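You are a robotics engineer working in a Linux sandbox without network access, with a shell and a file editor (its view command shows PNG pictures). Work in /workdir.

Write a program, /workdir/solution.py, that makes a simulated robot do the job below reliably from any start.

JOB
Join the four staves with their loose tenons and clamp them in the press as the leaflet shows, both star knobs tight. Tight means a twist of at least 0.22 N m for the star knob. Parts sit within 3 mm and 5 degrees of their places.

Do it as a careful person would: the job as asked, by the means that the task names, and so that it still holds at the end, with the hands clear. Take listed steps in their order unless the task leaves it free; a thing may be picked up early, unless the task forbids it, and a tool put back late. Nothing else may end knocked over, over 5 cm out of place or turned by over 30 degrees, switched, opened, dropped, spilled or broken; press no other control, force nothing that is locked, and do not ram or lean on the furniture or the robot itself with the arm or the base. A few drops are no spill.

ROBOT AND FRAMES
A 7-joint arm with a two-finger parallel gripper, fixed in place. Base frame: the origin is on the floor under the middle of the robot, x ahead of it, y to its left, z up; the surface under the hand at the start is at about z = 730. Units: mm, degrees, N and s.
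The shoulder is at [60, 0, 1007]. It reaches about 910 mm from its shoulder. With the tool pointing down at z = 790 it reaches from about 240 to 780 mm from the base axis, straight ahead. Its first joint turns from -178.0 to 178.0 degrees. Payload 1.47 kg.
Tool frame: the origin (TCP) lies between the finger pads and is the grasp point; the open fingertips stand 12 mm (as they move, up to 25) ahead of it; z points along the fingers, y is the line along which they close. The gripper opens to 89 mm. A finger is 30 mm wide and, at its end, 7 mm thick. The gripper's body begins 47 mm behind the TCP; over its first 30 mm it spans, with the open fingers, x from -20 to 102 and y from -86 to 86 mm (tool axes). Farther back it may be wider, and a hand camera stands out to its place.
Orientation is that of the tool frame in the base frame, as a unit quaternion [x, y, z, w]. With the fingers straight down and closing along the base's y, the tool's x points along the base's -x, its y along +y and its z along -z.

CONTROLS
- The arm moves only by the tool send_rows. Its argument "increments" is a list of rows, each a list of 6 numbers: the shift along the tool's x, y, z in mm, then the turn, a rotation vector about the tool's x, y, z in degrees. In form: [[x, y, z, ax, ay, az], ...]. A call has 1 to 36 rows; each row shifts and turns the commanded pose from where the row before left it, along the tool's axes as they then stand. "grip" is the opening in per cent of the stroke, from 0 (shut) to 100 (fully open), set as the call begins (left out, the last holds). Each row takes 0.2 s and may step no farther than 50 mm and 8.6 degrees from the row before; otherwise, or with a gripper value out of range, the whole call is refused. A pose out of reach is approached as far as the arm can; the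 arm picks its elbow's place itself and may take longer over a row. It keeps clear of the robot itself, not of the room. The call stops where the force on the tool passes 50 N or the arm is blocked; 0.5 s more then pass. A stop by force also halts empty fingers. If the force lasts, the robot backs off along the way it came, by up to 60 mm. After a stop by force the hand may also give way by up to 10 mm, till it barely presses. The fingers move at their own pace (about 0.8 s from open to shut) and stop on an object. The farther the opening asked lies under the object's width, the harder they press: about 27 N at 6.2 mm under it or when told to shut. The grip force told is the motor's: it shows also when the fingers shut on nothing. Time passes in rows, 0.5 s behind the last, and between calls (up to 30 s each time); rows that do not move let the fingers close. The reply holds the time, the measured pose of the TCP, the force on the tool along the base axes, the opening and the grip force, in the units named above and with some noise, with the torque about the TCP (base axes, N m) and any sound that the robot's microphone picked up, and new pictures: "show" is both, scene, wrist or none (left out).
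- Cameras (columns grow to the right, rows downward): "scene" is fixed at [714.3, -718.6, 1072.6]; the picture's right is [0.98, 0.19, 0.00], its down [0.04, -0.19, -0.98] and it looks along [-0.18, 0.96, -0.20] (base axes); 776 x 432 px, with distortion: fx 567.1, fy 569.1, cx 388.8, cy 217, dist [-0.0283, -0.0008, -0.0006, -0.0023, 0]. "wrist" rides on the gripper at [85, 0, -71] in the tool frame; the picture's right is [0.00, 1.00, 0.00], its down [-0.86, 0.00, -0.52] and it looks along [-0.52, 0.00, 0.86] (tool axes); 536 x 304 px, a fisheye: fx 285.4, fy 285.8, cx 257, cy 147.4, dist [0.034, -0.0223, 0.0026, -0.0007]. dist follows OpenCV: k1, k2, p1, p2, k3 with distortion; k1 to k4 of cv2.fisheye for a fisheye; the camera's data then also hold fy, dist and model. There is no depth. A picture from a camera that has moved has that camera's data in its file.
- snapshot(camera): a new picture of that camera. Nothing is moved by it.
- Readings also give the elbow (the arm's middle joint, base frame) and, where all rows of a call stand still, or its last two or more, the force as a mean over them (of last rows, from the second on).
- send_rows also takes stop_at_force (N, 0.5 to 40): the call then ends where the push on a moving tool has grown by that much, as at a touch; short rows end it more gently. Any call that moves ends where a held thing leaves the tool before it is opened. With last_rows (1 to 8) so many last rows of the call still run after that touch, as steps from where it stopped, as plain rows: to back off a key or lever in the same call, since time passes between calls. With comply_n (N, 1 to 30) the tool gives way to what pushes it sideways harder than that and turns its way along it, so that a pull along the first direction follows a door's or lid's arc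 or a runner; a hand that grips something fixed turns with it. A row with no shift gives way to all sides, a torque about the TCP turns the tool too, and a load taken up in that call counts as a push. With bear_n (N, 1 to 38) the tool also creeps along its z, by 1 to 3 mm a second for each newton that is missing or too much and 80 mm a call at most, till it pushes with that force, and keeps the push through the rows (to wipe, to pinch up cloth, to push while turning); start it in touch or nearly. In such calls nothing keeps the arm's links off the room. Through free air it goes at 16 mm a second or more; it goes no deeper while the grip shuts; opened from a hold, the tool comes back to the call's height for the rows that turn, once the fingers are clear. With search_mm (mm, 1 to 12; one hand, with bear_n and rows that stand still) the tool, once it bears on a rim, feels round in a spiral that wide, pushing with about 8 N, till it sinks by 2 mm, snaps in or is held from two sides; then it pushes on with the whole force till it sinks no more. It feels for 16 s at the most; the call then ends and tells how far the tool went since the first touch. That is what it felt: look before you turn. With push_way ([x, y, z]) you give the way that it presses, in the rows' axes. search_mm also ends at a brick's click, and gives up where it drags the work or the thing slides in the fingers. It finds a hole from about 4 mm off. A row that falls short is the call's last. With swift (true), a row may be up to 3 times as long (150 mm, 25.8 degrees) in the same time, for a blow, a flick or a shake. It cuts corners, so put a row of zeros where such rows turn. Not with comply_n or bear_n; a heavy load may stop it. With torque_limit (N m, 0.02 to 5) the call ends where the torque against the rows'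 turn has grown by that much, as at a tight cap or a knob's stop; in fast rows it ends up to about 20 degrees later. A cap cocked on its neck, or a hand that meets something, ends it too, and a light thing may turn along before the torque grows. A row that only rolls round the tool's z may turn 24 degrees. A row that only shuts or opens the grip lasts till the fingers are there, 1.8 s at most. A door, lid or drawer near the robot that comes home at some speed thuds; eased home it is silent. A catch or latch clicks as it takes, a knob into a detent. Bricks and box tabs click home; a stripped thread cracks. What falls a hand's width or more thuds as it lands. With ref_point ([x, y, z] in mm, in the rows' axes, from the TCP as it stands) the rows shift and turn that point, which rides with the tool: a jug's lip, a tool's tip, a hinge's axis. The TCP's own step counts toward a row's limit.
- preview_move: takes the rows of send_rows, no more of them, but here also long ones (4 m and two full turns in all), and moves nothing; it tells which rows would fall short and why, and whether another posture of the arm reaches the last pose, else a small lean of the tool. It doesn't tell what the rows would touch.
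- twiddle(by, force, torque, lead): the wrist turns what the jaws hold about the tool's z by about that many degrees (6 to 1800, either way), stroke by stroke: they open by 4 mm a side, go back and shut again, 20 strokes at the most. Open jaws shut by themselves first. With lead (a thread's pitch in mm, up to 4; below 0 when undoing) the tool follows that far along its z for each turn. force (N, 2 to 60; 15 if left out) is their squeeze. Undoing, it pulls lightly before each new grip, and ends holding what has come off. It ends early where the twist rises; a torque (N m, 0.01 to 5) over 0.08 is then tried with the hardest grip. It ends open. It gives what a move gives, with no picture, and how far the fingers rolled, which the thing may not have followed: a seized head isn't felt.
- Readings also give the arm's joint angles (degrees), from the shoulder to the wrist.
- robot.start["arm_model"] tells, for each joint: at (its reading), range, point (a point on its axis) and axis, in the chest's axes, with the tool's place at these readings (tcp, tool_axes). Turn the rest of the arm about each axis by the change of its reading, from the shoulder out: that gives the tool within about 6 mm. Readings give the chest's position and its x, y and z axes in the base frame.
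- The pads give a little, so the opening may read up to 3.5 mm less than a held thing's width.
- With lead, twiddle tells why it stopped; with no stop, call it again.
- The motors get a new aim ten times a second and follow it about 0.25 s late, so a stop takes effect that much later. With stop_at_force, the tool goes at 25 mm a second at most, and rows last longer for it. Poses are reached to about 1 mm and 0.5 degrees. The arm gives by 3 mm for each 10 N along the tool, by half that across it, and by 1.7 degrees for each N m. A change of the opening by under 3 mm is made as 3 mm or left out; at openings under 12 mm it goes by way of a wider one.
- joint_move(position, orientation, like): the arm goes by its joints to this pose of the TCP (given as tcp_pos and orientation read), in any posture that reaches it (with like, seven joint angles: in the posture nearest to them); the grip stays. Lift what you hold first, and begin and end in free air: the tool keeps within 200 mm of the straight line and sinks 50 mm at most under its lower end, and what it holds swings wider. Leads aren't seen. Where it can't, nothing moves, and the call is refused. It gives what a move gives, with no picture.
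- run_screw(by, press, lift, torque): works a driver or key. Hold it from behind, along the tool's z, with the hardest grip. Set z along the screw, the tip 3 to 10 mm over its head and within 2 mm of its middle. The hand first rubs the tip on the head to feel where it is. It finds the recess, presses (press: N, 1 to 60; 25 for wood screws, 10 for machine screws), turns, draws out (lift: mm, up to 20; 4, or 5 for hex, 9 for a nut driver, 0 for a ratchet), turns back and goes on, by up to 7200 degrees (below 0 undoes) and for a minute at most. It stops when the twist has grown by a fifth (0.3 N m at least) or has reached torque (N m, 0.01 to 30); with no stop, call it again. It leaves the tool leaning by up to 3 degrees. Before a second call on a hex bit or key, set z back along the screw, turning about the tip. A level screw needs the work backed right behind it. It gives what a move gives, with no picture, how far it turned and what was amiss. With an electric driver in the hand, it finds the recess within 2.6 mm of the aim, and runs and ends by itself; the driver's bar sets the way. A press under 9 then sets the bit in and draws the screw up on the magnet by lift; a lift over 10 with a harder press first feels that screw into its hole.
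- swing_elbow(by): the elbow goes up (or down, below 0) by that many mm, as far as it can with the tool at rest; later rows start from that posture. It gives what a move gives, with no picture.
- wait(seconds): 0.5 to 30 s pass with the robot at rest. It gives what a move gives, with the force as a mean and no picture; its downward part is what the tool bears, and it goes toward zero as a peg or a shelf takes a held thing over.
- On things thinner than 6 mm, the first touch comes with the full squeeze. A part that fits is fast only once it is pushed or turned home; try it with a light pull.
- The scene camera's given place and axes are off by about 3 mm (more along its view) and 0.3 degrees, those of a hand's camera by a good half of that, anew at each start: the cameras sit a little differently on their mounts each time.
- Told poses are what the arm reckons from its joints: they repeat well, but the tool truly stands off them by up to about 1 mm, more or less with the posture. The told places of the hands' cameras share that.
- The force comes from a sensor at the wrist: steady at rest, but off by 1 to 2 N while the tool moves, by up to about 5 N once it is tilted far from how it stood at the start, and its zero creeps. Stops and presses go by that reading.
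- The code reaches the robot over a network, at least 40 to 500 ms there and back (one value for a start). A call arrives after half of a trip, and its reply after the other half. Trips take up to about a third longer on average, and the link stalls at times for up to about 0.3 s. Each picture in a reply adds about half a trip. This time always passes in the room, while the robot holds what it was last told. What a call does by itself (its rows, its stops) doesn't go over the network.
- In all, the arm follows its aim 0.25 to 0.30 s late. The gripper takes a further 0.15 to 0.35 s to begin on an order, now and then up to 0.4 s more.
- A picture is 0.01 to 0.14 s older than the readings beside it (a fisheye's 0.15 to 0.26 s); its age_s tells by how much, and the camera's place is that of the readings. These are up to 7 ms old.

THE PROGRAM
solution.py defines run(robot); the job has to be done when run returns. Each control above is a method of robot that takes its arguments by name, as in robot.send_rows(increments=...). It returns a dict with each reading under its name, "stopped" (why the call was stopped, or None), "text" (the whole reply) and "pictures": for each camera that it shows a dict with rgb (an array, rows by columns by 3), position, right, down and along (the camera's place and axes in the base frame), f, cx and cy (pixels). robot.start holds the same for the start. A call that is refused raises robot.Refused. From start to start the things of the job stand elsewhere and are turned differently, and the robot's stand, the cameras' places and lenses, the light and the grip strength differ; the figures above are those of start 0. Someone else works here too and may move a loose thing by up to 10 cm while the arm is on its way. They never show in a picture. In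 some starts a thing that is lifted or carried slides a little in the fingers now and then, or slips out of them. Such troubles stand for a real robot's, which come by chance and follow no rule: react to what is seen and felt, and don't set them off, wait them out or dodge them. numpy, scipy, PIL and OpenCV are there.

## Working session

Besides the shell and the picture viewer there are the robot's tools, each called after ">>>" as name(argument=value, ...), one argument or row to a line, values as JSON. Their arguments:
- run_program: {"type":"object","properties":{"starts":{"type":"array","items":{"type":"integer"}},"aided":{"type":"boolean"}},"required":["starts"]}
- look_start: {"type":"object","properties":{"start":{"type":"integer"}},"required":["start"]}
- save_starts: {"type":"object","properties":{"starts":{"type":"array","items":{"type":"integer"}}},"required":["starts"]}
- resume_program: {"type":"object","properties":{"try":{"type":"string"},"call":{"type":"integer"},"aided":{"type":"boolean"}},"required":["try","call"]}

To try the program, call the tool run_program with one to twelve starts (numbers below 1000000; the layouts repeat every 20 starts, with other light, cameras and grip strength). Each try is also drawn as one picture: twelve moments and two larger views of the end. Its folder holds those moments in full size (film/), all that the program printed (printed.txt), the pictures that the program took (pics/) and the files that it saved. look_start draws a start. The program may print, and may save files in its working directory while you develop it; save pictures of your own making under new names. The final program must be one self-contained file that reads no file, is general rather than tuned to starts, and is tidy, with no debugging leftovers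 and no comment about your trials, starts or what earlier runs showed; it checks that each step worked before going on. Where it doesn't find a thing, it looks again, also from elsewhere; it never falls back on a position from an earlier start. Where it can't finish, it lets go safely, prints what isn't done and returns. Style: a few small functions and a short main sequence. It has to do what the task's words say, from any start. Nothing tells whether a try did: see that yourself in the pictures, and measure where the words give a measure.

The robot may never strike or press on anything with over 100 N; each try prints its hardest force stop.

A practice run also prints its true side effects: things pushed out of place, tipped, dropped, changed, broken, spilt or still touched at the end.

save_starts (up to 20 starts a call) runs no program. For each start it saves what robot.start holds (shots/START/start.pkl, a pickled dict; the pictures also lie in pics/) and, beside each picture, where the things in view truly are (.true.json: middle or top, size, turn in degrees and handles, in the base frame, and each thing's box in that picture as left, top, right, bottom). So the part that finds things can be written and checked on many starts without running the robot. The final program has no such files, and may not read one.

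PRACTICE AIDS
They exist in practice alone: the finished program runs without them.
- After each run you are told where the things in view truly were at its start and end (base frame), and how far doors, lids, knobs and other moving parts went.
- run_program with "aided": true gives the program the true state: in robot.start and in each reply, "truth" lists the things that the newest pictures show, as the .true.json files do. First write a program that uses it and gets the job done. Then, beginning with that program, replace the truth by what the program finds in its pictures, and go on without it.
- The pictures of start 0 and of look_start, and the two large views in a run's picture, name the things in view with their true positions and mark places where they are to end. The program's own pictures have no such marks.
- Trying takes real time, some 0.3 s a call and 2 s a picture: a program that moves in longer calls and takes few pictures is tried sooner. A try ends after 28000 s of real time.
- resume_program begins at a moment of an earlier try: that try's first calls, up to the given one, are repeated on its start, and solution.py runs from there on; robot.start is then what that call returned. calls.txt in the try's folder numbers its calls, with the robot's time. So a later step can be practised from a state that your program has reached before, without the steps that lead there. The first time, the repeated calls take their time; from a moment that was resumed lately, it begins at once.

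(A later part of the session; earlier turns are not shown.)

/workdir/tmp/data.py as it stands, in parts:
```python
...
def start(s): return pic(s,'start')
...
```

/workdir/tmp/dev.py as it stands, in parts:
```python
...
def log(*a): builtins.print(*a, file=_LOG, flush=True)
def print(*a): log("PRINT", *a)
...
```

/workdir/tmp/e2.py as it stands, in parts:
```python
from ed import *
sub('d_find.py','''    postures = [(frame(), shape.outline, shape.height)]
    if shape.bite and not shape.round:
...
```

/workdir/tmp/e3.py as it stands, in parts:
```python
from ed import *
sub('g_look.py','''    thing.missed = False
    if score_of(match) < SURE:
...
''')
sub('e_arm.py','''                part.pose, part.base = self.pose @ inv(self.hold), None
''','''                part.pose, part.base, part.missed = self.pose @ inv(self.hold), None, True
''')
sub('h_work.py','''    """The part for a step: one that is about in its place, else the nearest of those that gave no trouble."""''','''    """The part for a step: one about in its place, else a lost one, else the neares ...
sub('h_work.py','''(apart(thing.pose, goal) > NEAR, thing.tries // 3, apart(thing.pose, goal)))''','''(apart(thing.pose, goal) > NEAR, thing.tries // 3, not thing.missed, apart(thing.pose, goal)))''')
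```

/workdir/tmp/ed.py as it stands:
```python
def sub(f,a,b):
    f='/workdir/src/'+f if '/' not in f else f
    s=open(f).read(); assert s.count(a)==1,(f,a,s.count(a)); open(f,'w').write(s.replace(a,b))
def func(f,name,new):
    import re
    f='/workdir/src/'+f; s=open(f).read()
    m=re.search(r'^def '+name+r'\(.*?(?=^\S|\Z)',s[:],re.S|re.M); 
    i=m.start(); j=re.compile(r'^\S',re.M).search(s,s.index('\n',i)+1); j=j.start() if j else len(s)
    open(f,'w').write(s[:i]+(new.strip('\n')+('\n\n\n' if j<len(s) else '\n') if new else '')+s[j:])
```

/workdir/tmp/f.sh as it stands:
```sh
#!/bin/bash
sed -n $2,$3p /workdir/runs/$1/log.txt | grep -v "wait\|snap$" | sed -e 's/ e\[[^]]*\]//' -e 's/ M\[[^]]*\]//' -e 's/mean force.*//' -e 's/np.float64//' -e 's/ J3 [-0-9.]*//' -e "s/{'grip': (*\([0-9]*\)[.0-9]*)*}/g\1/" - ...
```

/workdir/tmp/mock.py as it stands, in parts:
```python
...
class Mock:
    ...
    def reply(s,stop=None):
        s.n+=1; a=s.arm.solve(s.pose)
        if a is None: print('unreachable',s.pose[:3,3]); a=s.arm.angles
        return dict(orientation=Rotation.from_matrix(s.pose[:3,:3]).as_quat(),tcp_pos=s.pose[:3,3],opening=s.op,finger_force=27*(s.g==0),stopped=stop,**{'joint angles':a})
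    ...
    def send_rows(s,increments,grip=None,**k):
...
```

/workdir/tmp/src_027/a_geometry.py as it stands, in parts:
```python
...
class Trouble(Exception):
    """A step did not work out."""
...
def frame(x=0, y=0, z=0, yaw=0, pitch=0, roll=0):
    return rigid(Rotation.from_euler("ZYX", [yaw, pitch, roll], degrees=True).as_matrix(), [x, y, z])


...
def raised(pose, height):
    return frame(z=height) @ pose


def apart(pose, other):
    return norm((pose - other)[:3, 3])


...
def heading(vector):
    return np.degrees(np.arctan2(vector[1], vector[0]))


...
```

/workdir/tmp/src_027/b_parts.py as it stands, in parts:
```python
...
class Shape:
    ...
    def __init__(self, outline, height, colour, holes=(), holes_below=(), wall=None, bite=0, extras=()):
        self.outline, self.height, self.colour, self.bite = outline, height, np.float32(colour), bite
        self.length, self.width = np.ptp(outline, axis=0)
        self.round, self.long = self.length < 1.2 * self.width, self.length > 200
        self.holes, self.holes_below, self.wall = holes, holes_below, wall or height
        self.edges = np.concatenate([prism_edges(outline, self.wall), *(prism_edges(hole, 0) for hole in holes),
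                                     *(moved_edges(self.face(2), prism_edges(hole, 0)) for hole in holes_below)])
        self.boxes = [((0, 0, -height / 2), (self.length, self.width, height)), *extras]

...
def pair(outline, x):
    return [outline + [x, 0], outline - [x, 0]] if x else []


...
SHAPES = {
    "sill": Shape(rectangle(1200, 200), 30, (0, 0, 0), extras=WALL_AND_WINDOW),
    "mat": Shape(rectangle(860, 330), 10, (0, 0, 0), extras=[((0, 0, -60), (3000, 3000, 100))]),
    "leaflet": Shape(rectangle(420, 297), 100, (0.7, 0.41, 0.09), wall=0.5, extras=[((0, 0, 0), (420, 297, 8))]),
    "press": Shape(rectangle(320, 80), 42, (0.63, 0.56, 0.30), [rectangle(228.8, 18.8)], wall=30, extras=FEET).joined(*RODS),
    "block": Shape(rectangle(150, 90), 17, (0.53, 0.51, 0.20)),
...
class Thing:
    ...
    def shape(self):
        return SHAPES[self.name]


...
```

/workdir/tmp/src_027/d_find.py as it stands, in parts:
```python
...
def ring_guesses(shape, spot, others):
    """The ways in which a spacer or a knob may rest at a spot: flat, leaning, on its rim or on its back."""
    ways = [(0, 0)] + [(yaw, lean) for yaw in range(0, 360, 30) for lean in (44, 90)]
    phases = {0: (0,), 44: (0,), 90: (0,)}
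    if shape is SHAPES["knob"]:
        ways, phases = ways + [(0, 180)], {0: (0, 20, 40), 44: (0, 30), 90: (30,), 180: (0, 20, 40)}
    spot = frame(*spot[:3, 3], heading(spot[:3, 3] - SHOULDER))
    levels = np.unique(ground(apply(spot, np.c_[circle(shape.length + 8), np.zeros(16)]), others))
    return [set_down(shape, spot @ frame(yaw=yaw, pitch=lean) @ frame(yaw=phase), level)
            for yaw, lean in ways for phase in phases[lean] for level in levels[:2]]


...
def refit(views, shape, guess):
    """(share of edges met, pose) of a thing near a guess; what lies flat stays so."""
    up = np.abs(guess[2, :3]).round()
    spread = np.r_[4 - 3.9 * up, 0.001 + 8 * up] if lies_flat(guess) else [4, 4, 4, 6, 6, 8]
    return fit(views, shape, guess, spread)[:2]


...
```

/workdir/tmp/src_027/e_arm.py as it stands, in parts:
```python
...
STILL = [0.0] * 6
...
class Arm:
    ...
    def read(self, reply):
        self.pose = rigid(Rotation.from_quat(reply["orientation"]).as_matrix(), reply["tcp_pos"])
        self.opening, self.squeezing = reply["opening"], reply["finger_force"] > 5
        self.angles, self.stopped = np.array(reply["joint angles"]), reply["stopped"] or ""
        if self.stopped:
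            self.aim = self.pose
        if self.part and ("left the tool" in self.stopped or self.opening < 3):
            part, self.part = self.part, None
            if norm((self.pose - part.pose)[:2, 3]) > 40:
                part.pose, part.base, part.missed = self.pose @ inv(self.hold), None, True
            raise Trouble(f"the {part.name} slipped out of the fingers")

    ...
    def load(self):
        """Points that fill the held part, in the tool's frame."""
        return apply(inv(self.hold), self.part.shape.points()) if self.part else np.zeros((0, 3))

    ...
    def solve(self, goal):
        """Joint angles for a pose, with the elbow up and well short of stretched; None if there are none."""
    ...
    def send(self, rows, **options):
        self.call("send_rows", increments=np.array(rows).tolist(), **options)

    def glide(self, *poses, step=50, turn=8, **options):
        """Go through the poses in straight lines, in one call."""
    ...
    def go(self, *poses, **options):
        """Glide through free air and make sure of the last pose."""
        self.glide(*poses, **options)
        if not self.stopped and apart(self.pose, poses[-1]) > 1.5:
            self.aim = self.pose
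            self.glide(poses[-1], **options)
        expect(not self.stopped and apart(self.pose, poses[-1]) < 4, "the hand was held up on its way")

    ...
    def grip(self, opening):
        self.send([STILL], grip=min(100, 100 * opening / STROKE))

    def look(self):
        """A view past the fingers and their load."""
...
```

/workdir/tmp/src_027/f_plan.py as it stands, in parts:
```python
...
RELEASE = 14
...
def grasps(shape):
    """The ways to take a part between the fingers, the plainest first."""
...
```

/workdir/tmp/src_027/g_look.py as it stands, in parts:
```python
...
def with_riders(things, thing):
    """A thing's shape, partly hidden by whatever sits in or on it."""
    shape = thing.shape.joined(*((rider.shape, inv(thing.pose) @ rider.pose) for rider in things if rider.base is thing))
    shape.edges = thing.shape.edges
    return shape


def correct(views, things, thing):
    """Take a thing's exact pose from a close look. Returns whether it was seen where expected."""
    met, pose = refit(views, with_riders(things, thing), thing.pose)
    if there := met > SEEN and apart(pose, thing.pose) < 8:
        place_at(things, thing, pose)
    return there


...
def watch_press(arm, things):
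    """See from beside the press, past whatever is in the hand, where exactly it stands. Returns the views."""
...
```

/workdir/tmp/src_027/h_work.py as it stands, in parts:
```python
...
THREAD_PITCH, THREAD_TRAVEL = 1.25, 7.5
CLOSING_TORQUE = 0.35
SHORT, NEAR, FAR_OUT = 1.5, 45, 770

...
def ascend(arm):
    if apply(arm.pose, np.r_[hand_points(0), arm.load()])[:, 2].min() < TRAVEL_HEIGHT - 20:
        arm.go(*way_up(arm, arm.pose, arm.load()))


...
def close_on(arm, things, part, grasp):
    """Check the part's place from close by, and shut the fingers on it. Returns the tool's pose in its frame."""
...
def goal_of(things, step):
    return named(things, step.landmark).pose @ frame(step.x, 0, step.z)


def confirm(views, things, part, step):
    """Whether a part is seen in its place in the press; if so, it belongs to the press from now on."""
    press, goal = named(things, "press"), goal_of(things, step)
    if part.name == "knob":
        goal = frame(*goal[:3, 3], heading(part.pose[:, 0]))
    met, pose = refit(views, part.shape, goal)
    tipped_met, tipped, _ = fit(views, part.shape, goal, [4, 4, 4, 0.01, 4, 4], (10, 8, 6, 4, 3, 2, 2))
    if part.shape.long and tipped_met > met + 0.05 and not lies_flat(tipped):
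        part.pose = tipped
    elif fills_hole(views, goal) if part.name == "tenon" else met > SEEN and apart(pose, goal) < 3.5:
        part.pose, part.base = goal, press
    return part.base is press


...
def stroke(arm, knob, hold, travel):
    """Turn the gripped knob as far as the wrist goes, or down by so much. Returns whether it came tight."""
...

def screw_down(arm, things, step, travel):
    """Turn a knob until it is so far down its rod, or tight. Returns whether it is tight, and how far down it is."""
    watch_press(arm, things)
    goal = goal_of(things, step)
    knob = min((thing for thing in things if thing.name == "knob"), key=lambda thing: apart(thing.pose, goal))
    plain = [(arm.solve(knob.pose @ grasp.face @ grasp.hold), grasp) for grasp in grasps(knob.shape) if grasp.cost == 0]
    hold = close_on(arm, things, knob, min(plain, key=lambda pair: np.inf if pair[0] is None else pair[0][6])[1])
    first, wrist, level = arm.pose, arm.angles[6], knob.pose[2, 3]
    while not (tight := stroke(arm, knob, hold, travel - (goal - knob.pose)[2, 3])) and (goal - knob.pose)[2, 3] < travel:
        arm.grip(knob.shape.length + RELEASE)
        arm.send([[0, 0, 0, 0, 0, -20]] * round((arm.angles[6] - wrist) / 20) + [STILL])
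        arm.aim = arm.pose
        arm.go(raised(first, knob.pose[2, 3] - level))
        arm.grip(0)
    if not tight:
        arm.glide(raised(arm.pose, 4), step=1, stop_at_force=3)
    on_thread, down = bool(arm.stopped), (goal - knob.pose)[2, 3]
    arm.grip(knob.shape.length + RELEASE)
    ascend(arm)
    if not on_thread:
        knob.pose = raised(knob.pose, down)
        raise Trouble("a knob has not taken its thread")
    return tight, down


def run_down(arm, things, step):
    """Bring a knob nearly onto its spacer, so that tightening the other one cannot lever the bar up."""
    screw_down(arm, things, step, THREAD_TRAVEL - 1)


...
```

```bash
cd /workdir; sed -n 849,860p runs/027_start460/log.txt | sed -e 's/ e\[[^]]*\]//' | cut -c1-250;  sed -n 886,898p runs/027_start461/log.txt | sed -e 's/ e\[[^]]*\]//' | cut -c1-250; sed -n 926,935p runs/027_start460/log.txt | sed -e 's/ e\[[^]]*\]//' | cut -c1-200; grep -h "refit: knob" runs/02[1-7]*/log.txt | awk '{print}' | grep " 97[4-7]\.[0-9]*\]\| 97[4-7]\. \]" | awk '{print $4}' | sort -n | uniq -c | awk '{printf "%s:%s ", $2, $1}'
```

```text
refit: knob met 0.66 [603.2 181.8 976.8] y-104.4 t0.0 moved [ 0.2  0.1 -0.   1. ] T[603.0, 182.0, 964.0] y-105.0 t0 d(local)[-0.2 -0.2 -1.3] (0.0s)
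  654 send4  t1405 [602.5, 181.2, 1015.8] F[0.0, 1.2, 0.8] M[-0.18, 0.0, 0.0] op58.8 J3 2.7 J7 -116.7  mean force: [0.18, 1.43, 0.42]
  655 send7 {'stop_at_force': 8} t1407 [602.7, 181.4, 985.3] F[0.2, 1.4, 1.0] M[-0.22, 0.04, 0.0] op58.8 J3 2.9 J7 -116.6 
  656 send1 {'grip': 0.0} t1410 [603.1, 181.8, 985.8] F[-0.1, 1.3, 1.1] M[-0.21, 0.01, 0.0] op37.5 J3 2.9 J7 -116.6  mean force: [0.3, 1.38, 1.01]
  657 send15 {'torque_limit': 0.35} t1415 [603.2, 181.6, 985.0] F[-1.2, 1.3, 3.8] M[-0.14, -0.27, 0.14] op37.5 J3 -27.0 J7 116.2 
  658 send1 {'grip': np.float64(62.69662921348315)} t1416 [603.0, 181.5, 984.4] F[0.2, 1.5, 0.8] M[-0.23, 0.02, -0.01] op55.2 J3 -27.0 J7 116.2  mean force: [0.19, 1.38, 1.62]
  659 send13  t1420 [602.7, 181.3, 984.6] F[-0.1, 1.3, 1.0] M[-0.19, 0.0, -0.01] op55.2 J3 4.1 J7 -116.2 
  660 send2  t1421 [603.1, 182.3, 984.5] F[-0.2, 0.9, 0.9] M[-0.15, -0.03, 0.0] op55.2 J3 4.1 J7 -116.5 
  661 send1 {'grip': 0.0} t1424 [602.8, 182.1, 984.6] F[1.2, 1.7, 1.0] M[-0.44, 0.13, 0.09] op37.5 J3 4.1 J7 -116.5  mean force: [-0.27, 0.92, 1.13]
  662 send15 {'torque_limit': 0.35} t1425 [602.7, 182.5, 983.6] F[-0.6, 2.8, 1.3] M[-0.21, 0.14, -0.17] op41.7 J3 3.3 J7 -103.6 stopped in row 4: the torque grew by the amount asked; the commanded pose is now the measured one stopped in row 4: the to
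  663 send1 {'grip': np.float64(62.69662921348315)} t1427 [603.5, 182.2, 984.4] F[0.1, 1.3, 0.7] M[-0.2, 0.01, -0.01] op55.5 J3 3.3 J7 -103.7  mean force: [-1.29, 1.28, 1.02]
  664 send8  t1430 [603.8, 181.9, 1050.8] F[-0.1, 1.1, 0.6] M[-0.18, -0.02, -0.01] op55.5 J3 3.7 J7 -103.7 
refit: knob met 0.49 [454.8 -97.8 976. ] y149.6 t0.0 moved [ 0.6  0.5 -0.  -0.4] T[455.0, -98.0, 964.0] y30.0 t0 d(local)[-0.3  0.1 -0.5] (0.0s)
  676 send4  t1353 [454.3, -97.8, 1014.9] F[-1.2, 0.6, 0.0] M[-0.1, -0.16, -0.03] op58.8 J3 -0.7 J7 -163.5  mean force: [-1.16, 0.68, -0.35]
  677 send7 {'stop_at_force': 8} t1355 [454.9, -98.1, 985.1] F[-1.2, 0.6, 0.0] M[-0.1, -0.16, -0.02] op58.8 J3 -0.9 J7 -163.5 
  678 send1 {'grip': 0.0} t1357 [455.0, -98.0, 985.5] F[-1.0, 0.7, 0.2] M[-0.11, -0.14, -0.03] op37.2 J3 -0.9 J7 -163.5  mean force: [-1.09, 0.81, -0.01]
  679 send18 {'torque_limit': 0.35} t1362 [455.2, -98.2, 984.2] F[-1.6, 1.0, 2.8] M[-0.04, -0.13, 0.11] op37.2 J3 28.9 J7 130.2 
  680 send1 {'grip': np.float64(62.69662921348315)} t1364 [455.3, -98.1, 983.2] F[-1.1, 0.4, 0.2] M[-0.07, -0.15, -0.02] op55.2 J3 28.9 J7 130.2  mean force: [-1.23, 0.52, 0.91]
  681 send16  t1368 [454.8, -97.6, 983.5] F[-1.3, 0.7, -0.1] M[-0.11, -0.17, -0.02] op55.2 J3 -1.0 J7 -163.4 
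  682 send2  t1369 [455.1, -98.2, 984.5] F[-1.2, 0.9, -0.3] M[-0.14, -0.15, -0.03] op55.2 J3 -1.0 J7 -163.4 
  683 send1 {'grip': 0.0} t1371 [455.3, -97.7, 984.6] F[-1.0, 0.7, -0.1] M[-0.01, -0.21, 0.02] op37.2 J3 -1.0 J7 -163.4  mean force: [-1.26, 0.99, -0.04]
  684 send18 {'torque_limit': 0.35} t1373 [455.2, -98.1, 983.9] F[-0.7, 0.8, 0.1] M[-0.14, -0.22, -0.18] op41.7 J3 -0.7 J7 -150.9 stopped in row 4: the torque grew by the amount asked; the commanded pose is now the measured one stopped in row 4: the 
  685 send1 {'grip': np.float64(62.69662921348315)} t1374 [455.1, -98.1, 983.9] F[-1.3, 0.8, -0.2] M[-0.14, -0.17, -0.03] op55.2 J3 -0.7 J7 -150.9  mean force: [-1.06, 0.73, -0.05]
  686 send8  t1377 [454.8, -98.1, 1050.7] F[-1.2, 0.8, -0.2] M[-0.13, -0.16, -0.03] op55.2 J3 -1.0 J7 -150.8 
==== tighten (Step(part='knob', landmark='press', x=-138, z=201, depth=7.5),) @call 686
refit: knob met 0.34 [603.  181.7 975.9] y-114.5 t0.0 moved [0.  0.1 0.  2.5] T[603.0, 182.0, 963.0] y28.0 t0 d(local)[-0.3 -0.2 -1.4] (0.0s)
  713 send4  t1508 [602.9, 182.2, 1015.3] F[0.3, 1.1, 0.8] M[-0.16, 0.05, 0.0] op58.5 J3 -0.1 J7 -167.0  mean force: [0.32, 1.04, 0.65]
  714 send7 {'stop_at_force': 8} t1511 [603.2, 182.4, 984.8] F[-0.1, 0.9, 0.7] M[-0.13, -0.01, 0.01] op58.5 J3 0.1 J7 -167.0 
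  715 send1 {'grip': 0.0} t1513 [603.3, 182.0, 985.3] F[0.1, 0.2, 0.6] M[-0.01, 0.01, -0.07] op40.8 J3 0.1 J7 -167.0  mean force: [-0.07, 0.65, 0.7]
PRINT the fingers did not close on the knob properly
  716 send1 {'grip': 61.57303370786517} t1514 [603.3, 182.0, 985.3] F[-0.1, 0.9, 0.6] M[-0.13, -0.01, 0.01] op54.9 J3 0.1 J7 -167.0  mean force: [-0.01, 0.78, 0.57]
  717 send8  t1517 [603.5, 181.5, 1049.4] F[-0.3, 0.9, 0.5] M[-0.14, -0.04, -0.01] op54.9 J3 0.6 J7 -166.9 
  718 join  t1520 [363.4, 236.5, 1050.1] F[0.3, 0.8, 1.0] M[-0.13, 0.06, 0.01] op54.9 J3 0.6 J7 -97.4 
  719 wait  t1521 [363.5, 236.5, 1050.5] F[0.1, 0.9, 0.9] M[-0.13, 0.02, 0.01] op54.9 J3 0.6 J7 -97.0  mean force: [0.12, 0.85, 0.79]
  720 snap
0.29:2 0.30:2 0.31:3 0.32:5 0.33:2 0.34:1 0.35:2 0.43:1 0.47:2 0.48:1 0.49:2 0.50:2 0.51:1 0.52:3 0.53:2 0.54:1 0.55:3 0.56:2 0.57:6 0.58:5 0.59:5 0.60:8 0.61:5 0.62:5 0.63:3 0.64:5 0.65:3 0.66:2 0.67:1 
```

```bash
cd /workdir; cp solution.py tmp/sol_027.py; sed -n 655,658p runs/027_start460/calls.txt | cut -c1-150; cat > solution.py <<'E'
import numpy as np
from scipy.spatial.transform import Rotation
def run(robot):
    def say(tag, o):
        R = Rotation.from_quat(o["orientation"]).as_matrix()
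        k = [t for t in o.get("truth") or [] if t["name"] == "star knob" and t["centre"][0] > 550]
        print(tag, "hand %.1f" % np.degrees(np.arctan2(R[1, 0], R[0, 0])), "Mz", o["moment"][2], "op", o["opening"], "ff", o["finger_force"], "knob", k and k[0]["yaw"], (o["stopped"] or "")[:30])
    S = [0] * 6
    say("0", robot.send_rows(increments=[S], show="wrist"))
    say("200", robot.send_rows(increments=[[0, 0, 1, 0, 0, 0]] + [[0, 0, 1.25 / 18, 0, 0, 20]] * 10 + [[0, 0, -1, 0, 0, 0], S], show="wrist"))
    for i in range(18):
        say(204 + 4 * i, robot.send_rows(increments=[[0, 0, 0, 0, 0, 4], S], show="wrist"))
    say("open", robot.send_rows(increments=[S], grip=65, show="wrist"))
E
```

```text
655 1407.4 s send_rows
656 1409.7 s send_rows
657 1414.8 s send_rows
658 1416.3 s send_rows
```

>>> resume_program(
  try="027_start460",
  call=656,
  aided=true,
)

```text
start 460: the program ran to its end; ended at 1444 s after 21 calls; force stops 0; side effects: none; picture: runs/028_start460/film.png
truly, at the start (base frame, mm): walnut stave middle [271.0, 561.0, 761.0], turned 146.0 degrees; loose tenon middle [687.0, 114.0, 760.0], turned -45.0 degrees; loose tenon middle [722.0, 78.0, 760.0], turned -45.0 degrees; maple stave middle [97.0, 400.0, 757.0], turned -45.0 degrees; loose tenon middle [757.0, 43.0, 760.0], turned -45.0 degrees; loose tenon middle [721.0, 148.0, 760.0], turned -45.0 degrees; cherry stave middle [300.0, 619.0, 758.0], turned 138.0 degrees; loose tenon middle [756.0, 112.0, 760.0], turned -45.0 degrees; loose tenon middle [791.0, 77.0, 760.0], turned -45.0 degrees; beech stave middle [226.0, 441.0, 759.0], turned -54.0 degrees; clamp bar middle [396.0, 170.0, 751.0], turned -45.0 degrees; nylon spacer middle [390.0,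 103.0, 745.0], turned 164.0 degrees; nylon spacer middle [659.0, -1.0, 745.0], turned -55.0 degrees; star knob middle [593.0, 77.0, 752.0], turned -168.0 degrees; star knob middle [899.0, 182.0, 741.0], turned 128.0 degrees
truly, at the end (base frame, mm): walnut stave middle [505.0, 279.0, 791.0], turned 135.0 degrees; maple stave middle [506.0, 279.0, 829.0], turned -45.0 degrees; cherry stave middle [506.0, 278.0, 864.0], turned 135.0 degrees; beech stave middle [505.0, 278.0, 901.0], turned 135.0 degrees; clamp bar middle [506.0, 278.0, 931.0], turned -45.0 degrees; nylon spacer middle [407.0, 377.0, 947.0], turned 100.0 degrees; nylon spacer middle [602.0, 182.0, 947.0], turned -102.0 degrees; star knob middle [603.0, 182.0, 963.0], turned 7.0 degrees; star knob middle [408.0, 377.0, 963.0], turned 177.0 degrees; panel press middle [505.0, 279.0, 854.0], turned -45.0 degrees; tenon block middle [739.0, 95.0, 749.0], turned -45.0 degrees; striped board parts board middle [470.0, 244.0, 735.0], turned -45.0 degrees
0 hand 135.8 Mz -0.01 op 37.5 ff 27.8 knob -105.0 
200 hand -64.4 Mz 0.11 op 37.5 ff 27.9 knob 55.0 
204 hand -68.1 Mz 0.05 op 37.5 ff 27.4 knob 51.0 
208 hand -72.0 Mz 0.17 op 37.5 ff 27.8 knob 47.0 
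212 hand -76.1 Mz 0.15 op 37.5 ff 27.5 knob 43.0 
216 hand -80.0 Mz 0.16 op 37.5 ff 27.6 knob 39.0 
220 hand -84.2 Mz 0.16 op 37.5 ff 27.6 knob 35.0 
224 hand -88.2 Mz 0.17 op 37.5 ff 28.1 knob 31.0 
228 hand -92.1 Mz 0.1 op 37.5 ff 27.8 knob 27.0 
232 hand -96.2 Mz 0.14 op 37.5 ff 28.1 knob 23.0 
236 hand -100.1 Mz 0.2 op 37.5 ff 27.6 knob 19.0 
240 hand -104.1 Mz 0.2 op 37.5 ff 27.9 knob 15.0 
244 hand -107.8 Mz 0.14 op 37.2 ff 27.9 knob 12.0 
248 hand -112.0 Mz 0.08 op 37.2 ff 28.1 knob 8.0 
252 hand -114.7 Mz 0.89 op 37.5 ff 28.0 knob 7.0 
256 hand -119.2 Mz 0.74 op 38.7 ff 27.9 knob 7.0 
260 hand -123.1 Mz 0.66 op 39.9 ff 27.9 knob 7.0 
264 hand -127.3 Mz 0.54 op 40.8 ff 27.5 knob 7.0 
268 hand -131.3 Mz 0.53 op 41.1 ff 27.9 knob 7.0 
272 hand -135.5 Mz 0.38 op 41.7 ff 27.9 knob 7.0 
open hand -136.2 Mz 0.0 op 58.5 ff 0.0 knob 7.0
```

```bash
cd /workdir; for r in runs/027_start4{60,61,62,63,64,65,66,67,69,70,71}; do echo -n "${r: -3}: "; grep "torque grew" $r/log.txt | sed -e 's/.* M\[[^,]*, [^,]*, \([^]]*\)\] op\([0-9.]*\) .* stopped in row \([0-9]*\):.*/row\3 M\1 op\2 |/' | tr '\n' ' '; echo; done
```

```text
460: row12 M-0.13 op37.5 | row4 M-0.17 op41.7 | row4 M0.18 op38.7 | 
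461: row8 M-0.1 op37.5 | row4 M-0.18 op41.7 | row3 M-0.24 op37.2 | 
462: row12 M-0.05 op37.1 | row4 M0.23 op38.4 | row4 M0.06 op38.1 | row3 M0.01 op39.7 | 
463: row8 M-0.15 op37.2 | row4 M0.02 op38.5 | row3 M-0.17 op37.2 | row3 M0.28 op38.0 | 
464: row12 M-0.19 op37.1 | row14 M-0.01 op37.6 | row4 M0.27 op38.4 | row3 M0.09 op37.6 | 
465: row9 M-0.13 op37.2 | row3 M0.14 op38.1 | row3 M-0.33 op37.2 | row3 M0.09 op40.5 | 
466: row12 M-0.08 op37.6 | row6 M0.14 op37.6 | row3 M-0.25 op37.6 | row3 M0.24 op40.9 | 
467: row8 M-0.13 op37.6 | row15 M-0.06 op38.0 | row4 M-0.27 op38.0 | row3 M0.26 op37.6 | 
469: row11 M-0.11 op37.4 | row15 M0.06 op38.1 | row4 M0.21 op38.1 | row3 M0.29 op38.1 | 
470: row12 M-0.2 op37.1 | row4 M-0.17 op37.8 | row4 M0.43 op37.8 | row3 M0.07 op40.6 | 
471: row11 M-0.13 op37.6 | row4 M-0.04 op37.6 | row3 M-0.29 op37.6 | row3 M-0.01 op37.6 | 
```

```bash
cd /workdir; cat > solution.py <<'E'
import numpy as np
from scipy.spatial.transform import Rotation
def run(robot):
    def say(tag, o):
        R = Rotation.from_quat(o["orientation"]).as_matrix()
        k = [t for t in o.get("truth") or [] if t["name"] == "star knob" and t["centre"][0] > 550]
        print(tag, "hand %.1f" % np.degrees(np.arctan2(R[1, 0], R[0, 0])), "Mz", o["moment"][2], "op", o["opening"], "knob", k and k[0]["yaw"], (o["stopped"] or "")[:30])
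    S = [0] * 6
    def turn(a): return robot.send_rows(increments=[[0, 0, 0, 0, 0, a], S], show="wrist")
    say("fast", robot.send_rows(increments=[[0, 0, 1, 0, 0, 0]] + [[0, 0, 1.25 / 36, 0, 0, 10]] * 30 + [[0, 0, -1, 0, 0, 0], S], show="wrist", torque_limit=0.35))
    for i in range(8):
        o = turn(2); say("+2", o)
        if o["moment"][2] > 0.4: break
    say("open", robot.send_rows(increments=[S], grip=65, show="wrist"))
    say("shut", robot.send_rows(increments=[S], grip=0, show="wrist"))
    for i in range(9): say("-1", turn(-1))
    for i in range(12):
        o = turn(2); say("+2", o)
        if o["moment"][2] > 0.4: break
    say("open", robot.send_rows(increments=[S], grip=65, show="wrist"))
    say("shut", robot.send_rows(increments=[S], grip=0, show="wrist"))
    say("fast", robot.send_rows(increments=[[0, 0, 1, 0, 0, 0]] + [[0, 0, 1.25 / 36, 0, 0, 10]] * 6 + [[0, 0, -1, 0, 0, 0], S], show="wrist", torque_limit=0.35))
    for i in range(8):
        o = turn(2); say("+2", o)
        if o["moment"][2] > 0.4: break
    say("open", robot.send_rows(increments=[S], grip=65, show="wrist"))
E
```

```text
(no output)
```

>>> resume_program(
  try="027_start460",
  call=656,
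  aided=true,
)

```text
start 460: the program ran to its end; ended at 1455 s after 23 calls; force stops 0; side effects: none; picture: runs/029_start460/film.png
truly, at the start (base frame, mm): walnut stave middle [271.0, 561.0, 761.0], turned 146.0 degrees; loose tenon middle [687.0, 114.0, 760.0], turned -45.0 degrees; loose tenon middle [722.0, 78.0, 760.0], turned -45.0 degrees; maple stave middle [97.0, 400.0, 757.0], turned -45.0 degrees; loose tenon middle [757.0, 43.0, 760.0], turned -45.0 degrees; loose tenon middle [721.0, 148.0, 760.0], turned -45.0 degrees; cherry stave middle [300.0, 619.0, 758.0], turned 138.0 degrees; loose tenon middle [756.0, 112.0, 760.0], turned -45.0 degrees; loose tenon middle [791.0, 77.0, 760.0], turned -45.0 degrees; beech stave middle [226.0, 441.0, 759.0], turned -54.0 degrees; clamp bar middle [396.0, 170.0, 751.0], turned -45.0 degrees; nylon spacer middle [390.0, 103.0, 745.0], turned 164.0 degrees; nylon spacer middle [659.0, -1.0, 745.0], turned -55.0 degrees; star knob middle [593.0, 77.0, 752.0], turned -168.0 degrees; star knob middle [899.0, 182.0, 741.0], turned 128.0 degrees
truly, at the end (base frame, mm): walnut stave middle [505.0, 279.0, 791.0], turned 135.0 degrees; maple stave middle [506.0, 279.0, 829.0], turned -45.0 degrees; cherry stave middle [506.0, 278.0, 864.0], turned 135.0 degrees; beech stave middle [505.0, 278.0, 901.0], turned 135.0 degrees; clamp bar middle [506.0, 278.0, 931.0], turned -45.0 degrees; nylon spacer middle [407.0, 377.0, 947.0], turned 100.0 degrees; nylon spacer middle [602.0, 182.0, 947.0], turned -102.0 degrees; star knob middle [603.0, 182.0, 963.0], turned -2.0 degrees; star knob middle [408.0, 377.0, 963.0], turned 177.0 degrees; panel press middle [505.0, 279.0,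 854.0], turned -45.0 degrees; tenon block middle [739.0, 95.0, 749.0], turned -45.0 degrees; striped board parts board middle [470.0, 244.0, 735.0], turned -45.0 degrees
fast hand -122.4 Mz -0.14 op 37.5 knob -1.0 stopped in row 28: the torque 
+2 hand -123.2 Mz 0.64 op 37.5 knob -2.0 
open hand -124.2 Mz 0.0 op 57.6 knob -2.0 
shut hand -123.9 Mz 0.1 op 38.1 knob -2.0 
-1 hand -123.3 Mz -0.14 op 37.5 knob -2.0 
-1 hand -122.4 Mz -0.13 op 37.5 knob -1.0 
-1 hand -121.4 Mz -0.11 op 37.5 knob -1.0 
-1 hand -120.5 Mz -0.18 op 37.5 knob 0.0 
-1 hand -119.3 Mz -0.24 op 37.2 knob 1.0 
-1 hand -118.4 Mz -0.24 op 37.2 knob 2.0 
-1 hand -117.5 Mz -0.09 op 37.2 knob 3.0 
-1 hand -116.5 Mz -0.15 op 37.2 knob 4.0 
-1 hand -115.5 Mz -0.16 op 37.2 knob 5.0 
+2 hand -116.6 Mz 0.15 op 37.2 knob 3.0 
+2 hand -118.6 Mz 0.17 op 37.2 knob 1.0 
+2 hand -120.9 Mz 0.28 op 37.2 knob -1.0 
+2 hand -122.2 Mz 0.4 op 37.2 knob -2.0 
+2 hand -123.5 Mz 0.88 op 37.5 knob -2.0 
open hand -125.2 Mz -0.01 op 57.6 knob -2.0 
shut hand -124.7 Mz 0.15 op 38.1 knob -2.0 
fast hand -125.9 Mz 0.05 op 38.4 knob -2.0 stopped in row 3: the torque g
+2 hand -126.9 Mz 0.75 op 38.7 knob -2.0 
open hand -128.2 Mz 0.0 op 57.6 knob -2.0
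```

```bash
cd /workdir; for s in 460 462 466 470; do echo -n "$s: "; grep "torque_limit\|====.*\(run_down\|tighten\)" runs/027_start$s/log.txt | sed -e 's/.*==== \([a-z_]*\).*x=\([-0-9]*\).*/\n  \1 \2:/' -e 's/.* F\[[^,]*, [^,]*, \([^]]*\)\] M\[[^,]*, [^,]*, \([^]]*\)\] op\([0-9.]*\) J3 [-0-9.]* J7 [-0-9.]* *\(s*\).*/\2\4/' | tr '\n' ' '; echo; done
```

```text
460:    run_down 138: 0.05 0.05 -0.02 0.04 0.0 0.06 -0.01 -0.02 0.02    tighten -138: 0.05 0.03 0.05 -0.03 0.01 -0.03 -0.02 -0.13s    tighten 138: 0.14 -0.17s    tighten -138: 0.18s    tighten 138: 
462:    run_down 138: -0.03 -0.02 0.02 0.03 0.04 -0.03 0.03    tighten -138: 0.04 0.0 -0.02 -0.03 0.04 -0.03 -0.04 -0.05s    tighten 138: 0.24 0.23s    tighten -138: 0.06s    tighten 138: 0.01s 
466:    run_down 138: 0.03 0.02 0.03 0.03 0.04 -0.04 0.03 0.03    tighten -138: 0.04 -0.02 -0.03 0.02 -0.03 0.04 0.05 -0.08s    tighten 138: 0.11 0.14s    tighten -138: -0.25s    tighten 138: 0.24s 
470:    run_down 138: 0.01 -0.03 0.0 -0.07 -0.01 0.0 -0.07 0.0    tighten -138: 0.0 -0.04 -0.04 -0.01 -0.08 -0.07 -0.03 -0.2s    tighten 138: 0.06 -0.17s    tighten -138: 0.43s    tighten 138: 0.07s 
```

```bash
cd /workdir/tmp
cat > e4.py <<'E'
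from ed import *
sub('e_arm.py','''        self.opening, self.squeezing = reply["opening"], reply["finger_force"] > 5
''','''        self.opening, self.squeezing, self.twist = reply["opening"], reply["finger_force"] > 5, reply["moment"][2]
''')
sub('h_work.py','''CLOSING_TORQUE = 0.35
''','''SEATING_TWIST, TIGHT_TWIST = 0.35, 0.45
''')
func('h_work.py','stroke','''def stroke(arm, travel, idle):
    """Turn the gripped knob as far as the wrist goes, or down by so much. Returns whether it came tight.

    A stop springs back enough to ease the knob again, so the last degrees go in steps, with the twist read at rest.
    """
    count = 6 * min(int((150 - arm.angles[6]) / 60), 1 + int(6 * travel / THREAD_PITCH))
    rows = [[0, 0, 1, 0, 0, 0]] + [[0, 0, THREAD_PITCH / 36, 0, 0, 10]] * count + [[0, 0, -1, 0, 0, 0], STILL]
    arm.send(rows, torque_limit=SEATING_TWIST)
    for _ in range(12 if "torque" in arm.stopped else 0):
        arm.send([[0, 0, 0, 0, 0, 2], STILL])
        if arm.twist - idle > TIGHT_TWIST:
            return True
    return False
''')
func('h_work.py','screw_down','''def screw_down(arm, things, step, travel):
    """Turn a knob until it is so far down its rod, or tight. Returns whether it is tight, and how far down it is."""
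    watch_press(arm, things)
    goal, idle = goal_of(things, step), arm.twist
    knob = min((thing for thing in things if thing.name == "knob"), key=lambda thing: apart(thing.pose, goal))
    plain = [(arm.solve(knob.pose @ grasp.face @ grasp.hold), grasp) for grasp in grasps(knob.shape) if grasp.cost == 0]
    hold = close_on(arm, things, knob, min(plain, key=lambda pair: np.inf if pair[0] is None else pair[0][6])[1])
    first, wrist, level = arm.pose, arm.angles[6], knob.pose[2, 3]
    while True:
        tight = stroke(arm, travel - (goal - knob.pose)[2, 3], idle)
        arm.aim, turned = arm.pose, arm.angles[6] - wrist
        knob.pose = frame(*knob.pose[:3, 3] - [0, 0, THREAD_PITCH * turned / 360], heading((arm.pose @ inv(hold))[:, 0]))
        if tight or (goal - knob.pose)[2, 3] > travel:
            break
        arm.grip(knob.shape.length + RELEASE)
        arm.send([[0, 0, 0, 0, 0, -20]] * round(turned / 20) + [STILL])
        arm.aim = arm.pose
        arm.go(raised(first, knob.pose[2, 3] - level))
        arm.grip(0)
    if not tight:
        arm.glide(raised(arm.pose, 4), step=1, stop_at_force=3)
    on_thread, down = tight or arm.stopped, (goal - knob.pose)[2, 3]
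    arm.grip(knob.shape.length + RELEASE)
    ascend(arm)
    if not on_thread:
        knob.pose = raised(knob.pose, down)
        raise Trouble("a knob has not taken its thread")
    return tight, down
''')
sub('g_look.py','''def correct(views, things, thing):
    """Take a thing's exact pose from a close look. Returns whether it was seen where expected."""
    met, pose = refit(views, with_riders(things, thing), thing.pose)
''','''def recognise(views, shape, pose):
    """(share of edges met, pose) of a thing that should be at a pose. A knob may have turned."""
    return max((refit(views, shape, pose @ frame(yaw=yaw)) for yaw in ((0, 20, -20) if shape.lobed else (0,))), key=score_of)


def correct(views, things, thing):
    """Take a thing's exact pose from a close look. Returns whether it was seen where expected."""
    met, pose = recognise(views, with_riders(things, thing), thing.pose)
''')
sub('h_work.py','''    met, pose = refit(views, part.shape, goal)
''','''    met, pose = recognise(views, part.shape, goal)
''')
sub('b_parts.py','''        self.round, self.long = self.length < 1.2 * self.width, self.length > 200
''','''        self.round, self.long = self.length < 1.2 * self.width, self.length > 200
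        self.lobed = self.round and np.ptp(norm(outline, axis=1)) > 1
''')
sub('d_find.py','''    if shape is SHAPES["knob"]:''','''    if shape.lobed:''')
E
python e4.py; sed -i 's/op{o\[.opening.\]} J3/op{o["opening"]}{"/%.0f" % o["finger_force"] if k.get("grip") == 0 else ""} J3/' dev.py; grep -c 'finger_force"\] if' dev*.py; python - <<'E'
import pickle
s=pickle.load(open('/workdir/runs/027_start460/start.pkl','rb')); print(s['arm_model']['range'])
E
python --version; ./f.sh 027_start465 512 600 150
```

```text
0
[[-175.0, 175.0], [-116.0, 118.0], [-175.0, 175.0], [-3.0, 181.0], [-175.0, 175.0], [-95.0, 178.0], [-175.0, 175.0]]
Python 3.13.15
refit: beech met 0.86 [364.9 345.3 779.1] y-90 t0 moved [0.6 -0.1 0. 0. ] T[365 345 759] y-90 t0 d(local)[0.3 0.1 -1.1]
 383 send4 [365.2 345.4 811.9] F[-0.4 -0.3 0.1] op40 J7 -37.5 
 384 send8 f8 [365 344.7 782] F[-0.6 -0.3 -0.1] op40 J7 -36.2 
 385 send1 g0 [364.9 344.7 782.1] F[-0.7 -0.1 0.2] op18 J7 -36.6 
 386 send4 [364.7 344.5 802.1] F[-0.3 -0.3 -1.1] op18 J7 -37.5 
 387 send12 [364.5 344.1 1066.2] F[-0.3 0.1 -1.1] op18 J7 -42.4 
 388 join [326.3 111 1066.2] F[-0.8 -0.3 -1.1] op18 J7 -67.2 
 390 snap beech T[326 112 1044] y-90 t0 d(local)[-0.1 0.2 -0.1]
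refit: press met 0.68 [455.3 41.1 783.1] y-89.7 t0 moved [-0.6 -0.4 -0. 0.2] T[455 40 854] y-90 t0 d(local)[1.1 -0.3 91.9]
 391 join [454.6 41.2 1065.8] F[-0.5 -0.3 -1.3] op18 J7 -83.6 
 392 send5 [455.7 40.2 983.5] F[-0.2 -0.3 -1.3] op18 J7 -83.7 
 394 snap beech T[456 41 962] y-90 t0 d(local)[0.2 -0.1 -0.3]
refit: press met 0.67 [455.3 41.1 783.1] y-89.8 t0 moved [-0. -0. -0. -0.] T[455 40 854] y-90 t0 d(local)[1.1 -0.3 91.9]
> seat beech tool goal [455.3 40.5 924.1] @call 394
 395 send16 [462.2 41.1 951] F[-0.6 -0.4 -1] op18 J7 -83.6 
 396 send16 f2.5 [462.4 40.2 938.3] F[-0.5 -0.3 0.2] op18 J7 -83.8 STOP11
touch: 14.2 off [-0.4 1.1 0.2]
 397 send6 [454.7 40.6 943.1] F[-0.3 -0.3 -1.2] op18 J7 -84 
 398 send10 f2.5 [454.5 40.5 931.8] F[-0.7 -0.2 -1] op18 J7 -84 
touch: 7.7 off [-0. -0.8 -0.2]
 399 send6 f5 [454.6 40.7 928.5] F[-0.3 -0.1 0.5] op18 J7 -83.7 STOP5
 400 send5 f5 [455 40.7 928.4] F[-0.5 -0.2 0.6] op18 J7 -83.7 STOP4
 401 send3 {'bear_n': 10 'search_mm': 4} [455.9 41.5 927.7] F[-1.3 -0.4 7.4] op18 J7 -83.6 
 402 send4 f5 [455.1 41.4 927.5] F[0.2 -0.1 0.8] op18 J7 -83.4 STOP3
 403 send3 {'bear_n': 10 'search_mm': 4} [453.3 43.1 926.8] F[0.5 -0.4 6.4] op18 J7 -83 
 404 send3 {'bear_n': 10 'search_mm': 4} [452 42.7 926.1] F[1.2 2.2 7.4] op18 J7 -79.4 
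 405 send3 f5 [453 42.3 926] F[-0.1 -0.2 0.6] op18 J7 -79.8 STOP3
PRINT the beech did not go all the way in
 406 send8 [452.6 42.4 1066.2] F[-0.4 -0.4 -1] op18 J7 -79.6 
> set_aside @call 406
 407 join [336.7 375.5 1066.7] F[-1.1 -0.1 -0.2] op0 J7 -7.3 the held thing left the tool; the commanded pose is now the measured one heard: thud
PRINT the beech slipped out of the fingers
 408 send1 g15 [336.9 375.2 1066.5] F[-0.4 -0.3 -0.1] op14.1 J7 -7.3 
> locate beech @call 408
 409 join [297.7 403.5 1054.4] F[-0.6 0 -0.5] op14.1 J7 -110.3 
 412 join [405.5 316.1 1054.3] F[-0.7 -0.1 -0.8] op14.1 J7 -110.1 
refit: beech met 0.28 [330.5 379.3 779.1] y-119.2 t0 moved [2.2 0.5 -0. 0.7] T[307 401 749] y-119 t90 d(local)[-7.5 -31.1 -11.1]
find: beech met 0.67 [323.2 392. 750.1] y60.8 t90 T[307 401 749] y-119 t90 d(local)[-0.1 -1.1 0.5]
 415 join [489.3 283.8 1053.6] F[-0.6 0 -0.7] op14.1 J7 -108.1 
 418 join [204.9 467.2 1053.9] F[-0.8 -0.2 -0.5] op14.1 J7 -109.1 
darkness_of_holes: 0.04
darkness_of_holes: 0.00
easiest_grasp: None
easiest_grasp: None
easiest_grasp: cost 11.2 face [0. 1. -0.] lean 45 at [6.4 0. 10.6] open 60
 421 join [303.7 395.9 1053.6] F[-0.1 -0.1 -1.1] op14.1 J7 -9 
 422 send8 g67 [303.6 396.3 859.5] F[-0.4 -0.1 -0.9] op59.6 J7 11.3 
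refit: beech met 0.81 [322.7 391.5 750.1] y60.7 t90 moved [-0.7 0. -0.1 0. ] T[307 401 749] y-119 t90 d(local)[0.6 -1.1 0.6]
 425 send4 [302.9 395.1 799.3] F[-0.1 -0.1 -0.9] op59.6 J7 18 
 426 send7 f8 [303 395.7 770] F[-0.2 -0.3 -1] op59.6 J7 19.3 
 427 send1 g0 [303.1 395.6 770.1] F[-0.2 -0.2 -0.9] op38.1 J7 19.2 
 428 send4 [303.2 395.9 790.3] F[-0.3 -0.1 -2.2] op38.1 J7 18.1 
 429 send12 [303.9 396.3 1054.6] F[-0.4 -0.3 -2.1] op38.1 J7 -12.6 
> set_aside @call 429
 430 join [331 361.6 1145.2] F[-0.6 0 -2.2] op38.1 J7 111.8 
 431 send9 [331.4 361.6 920.6] F[-0.4 0 -2.3] op38.1 J7 71.9 
 432 send15 f5 [330.9 362.5 867.8] F[-0.5 -0.2 -2.1] op38.1 J7 56.4 
 433 send10 f2.5 [331.1 362.2 861.3] F[-0.5 -0.2 -0.8] op38.1 J7 54.4 STOP7
 434 send1 g58 [331 362.3 861.3] F[-0.4 -0.1 -1.1] op51.7 J7 54.4 
 435 send5 [331.2 344.7 938.9] F[-0.6 -0.2 -1.2] op51.7 J7 76.4 
 436 send8 [331.5 344.6 1057.9] F[-0.4 -0.1 -1.2] op51.7 J7 99.4 
> locate beech @call 436
 437 join [278 402.1 1053.8] F[-0.9 0.1 -0.7] op51.7 J7 -110.5 
 440 join [389.7 318 1053.9] F[-0.8 -0.2 -0.5] op51.7 J7 -110.6 
refit: beech met 0.72 [312.4 382.6 855.1] y61.6 t90 moved [-0. -1.2 -0.1 -0. ] T[331 382 854] y90 t90 d(local)[1.1 0.7 0.4]
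 443 join [173 374.7 1053.7] F[-1.2 -0.2 -0.6] op51.7 J7 -113 
 446 join [501.5 360.3 1054.8] F[-0.8 -0.2 -0.7] op51.7 J7 -105.2 
easiest_grasp: cost 11.2 face [0. 0. 1.] lean 45 at [7. 0. 6.2] open 40sed: -e expression #1, char 44: unknown option to 's'
```

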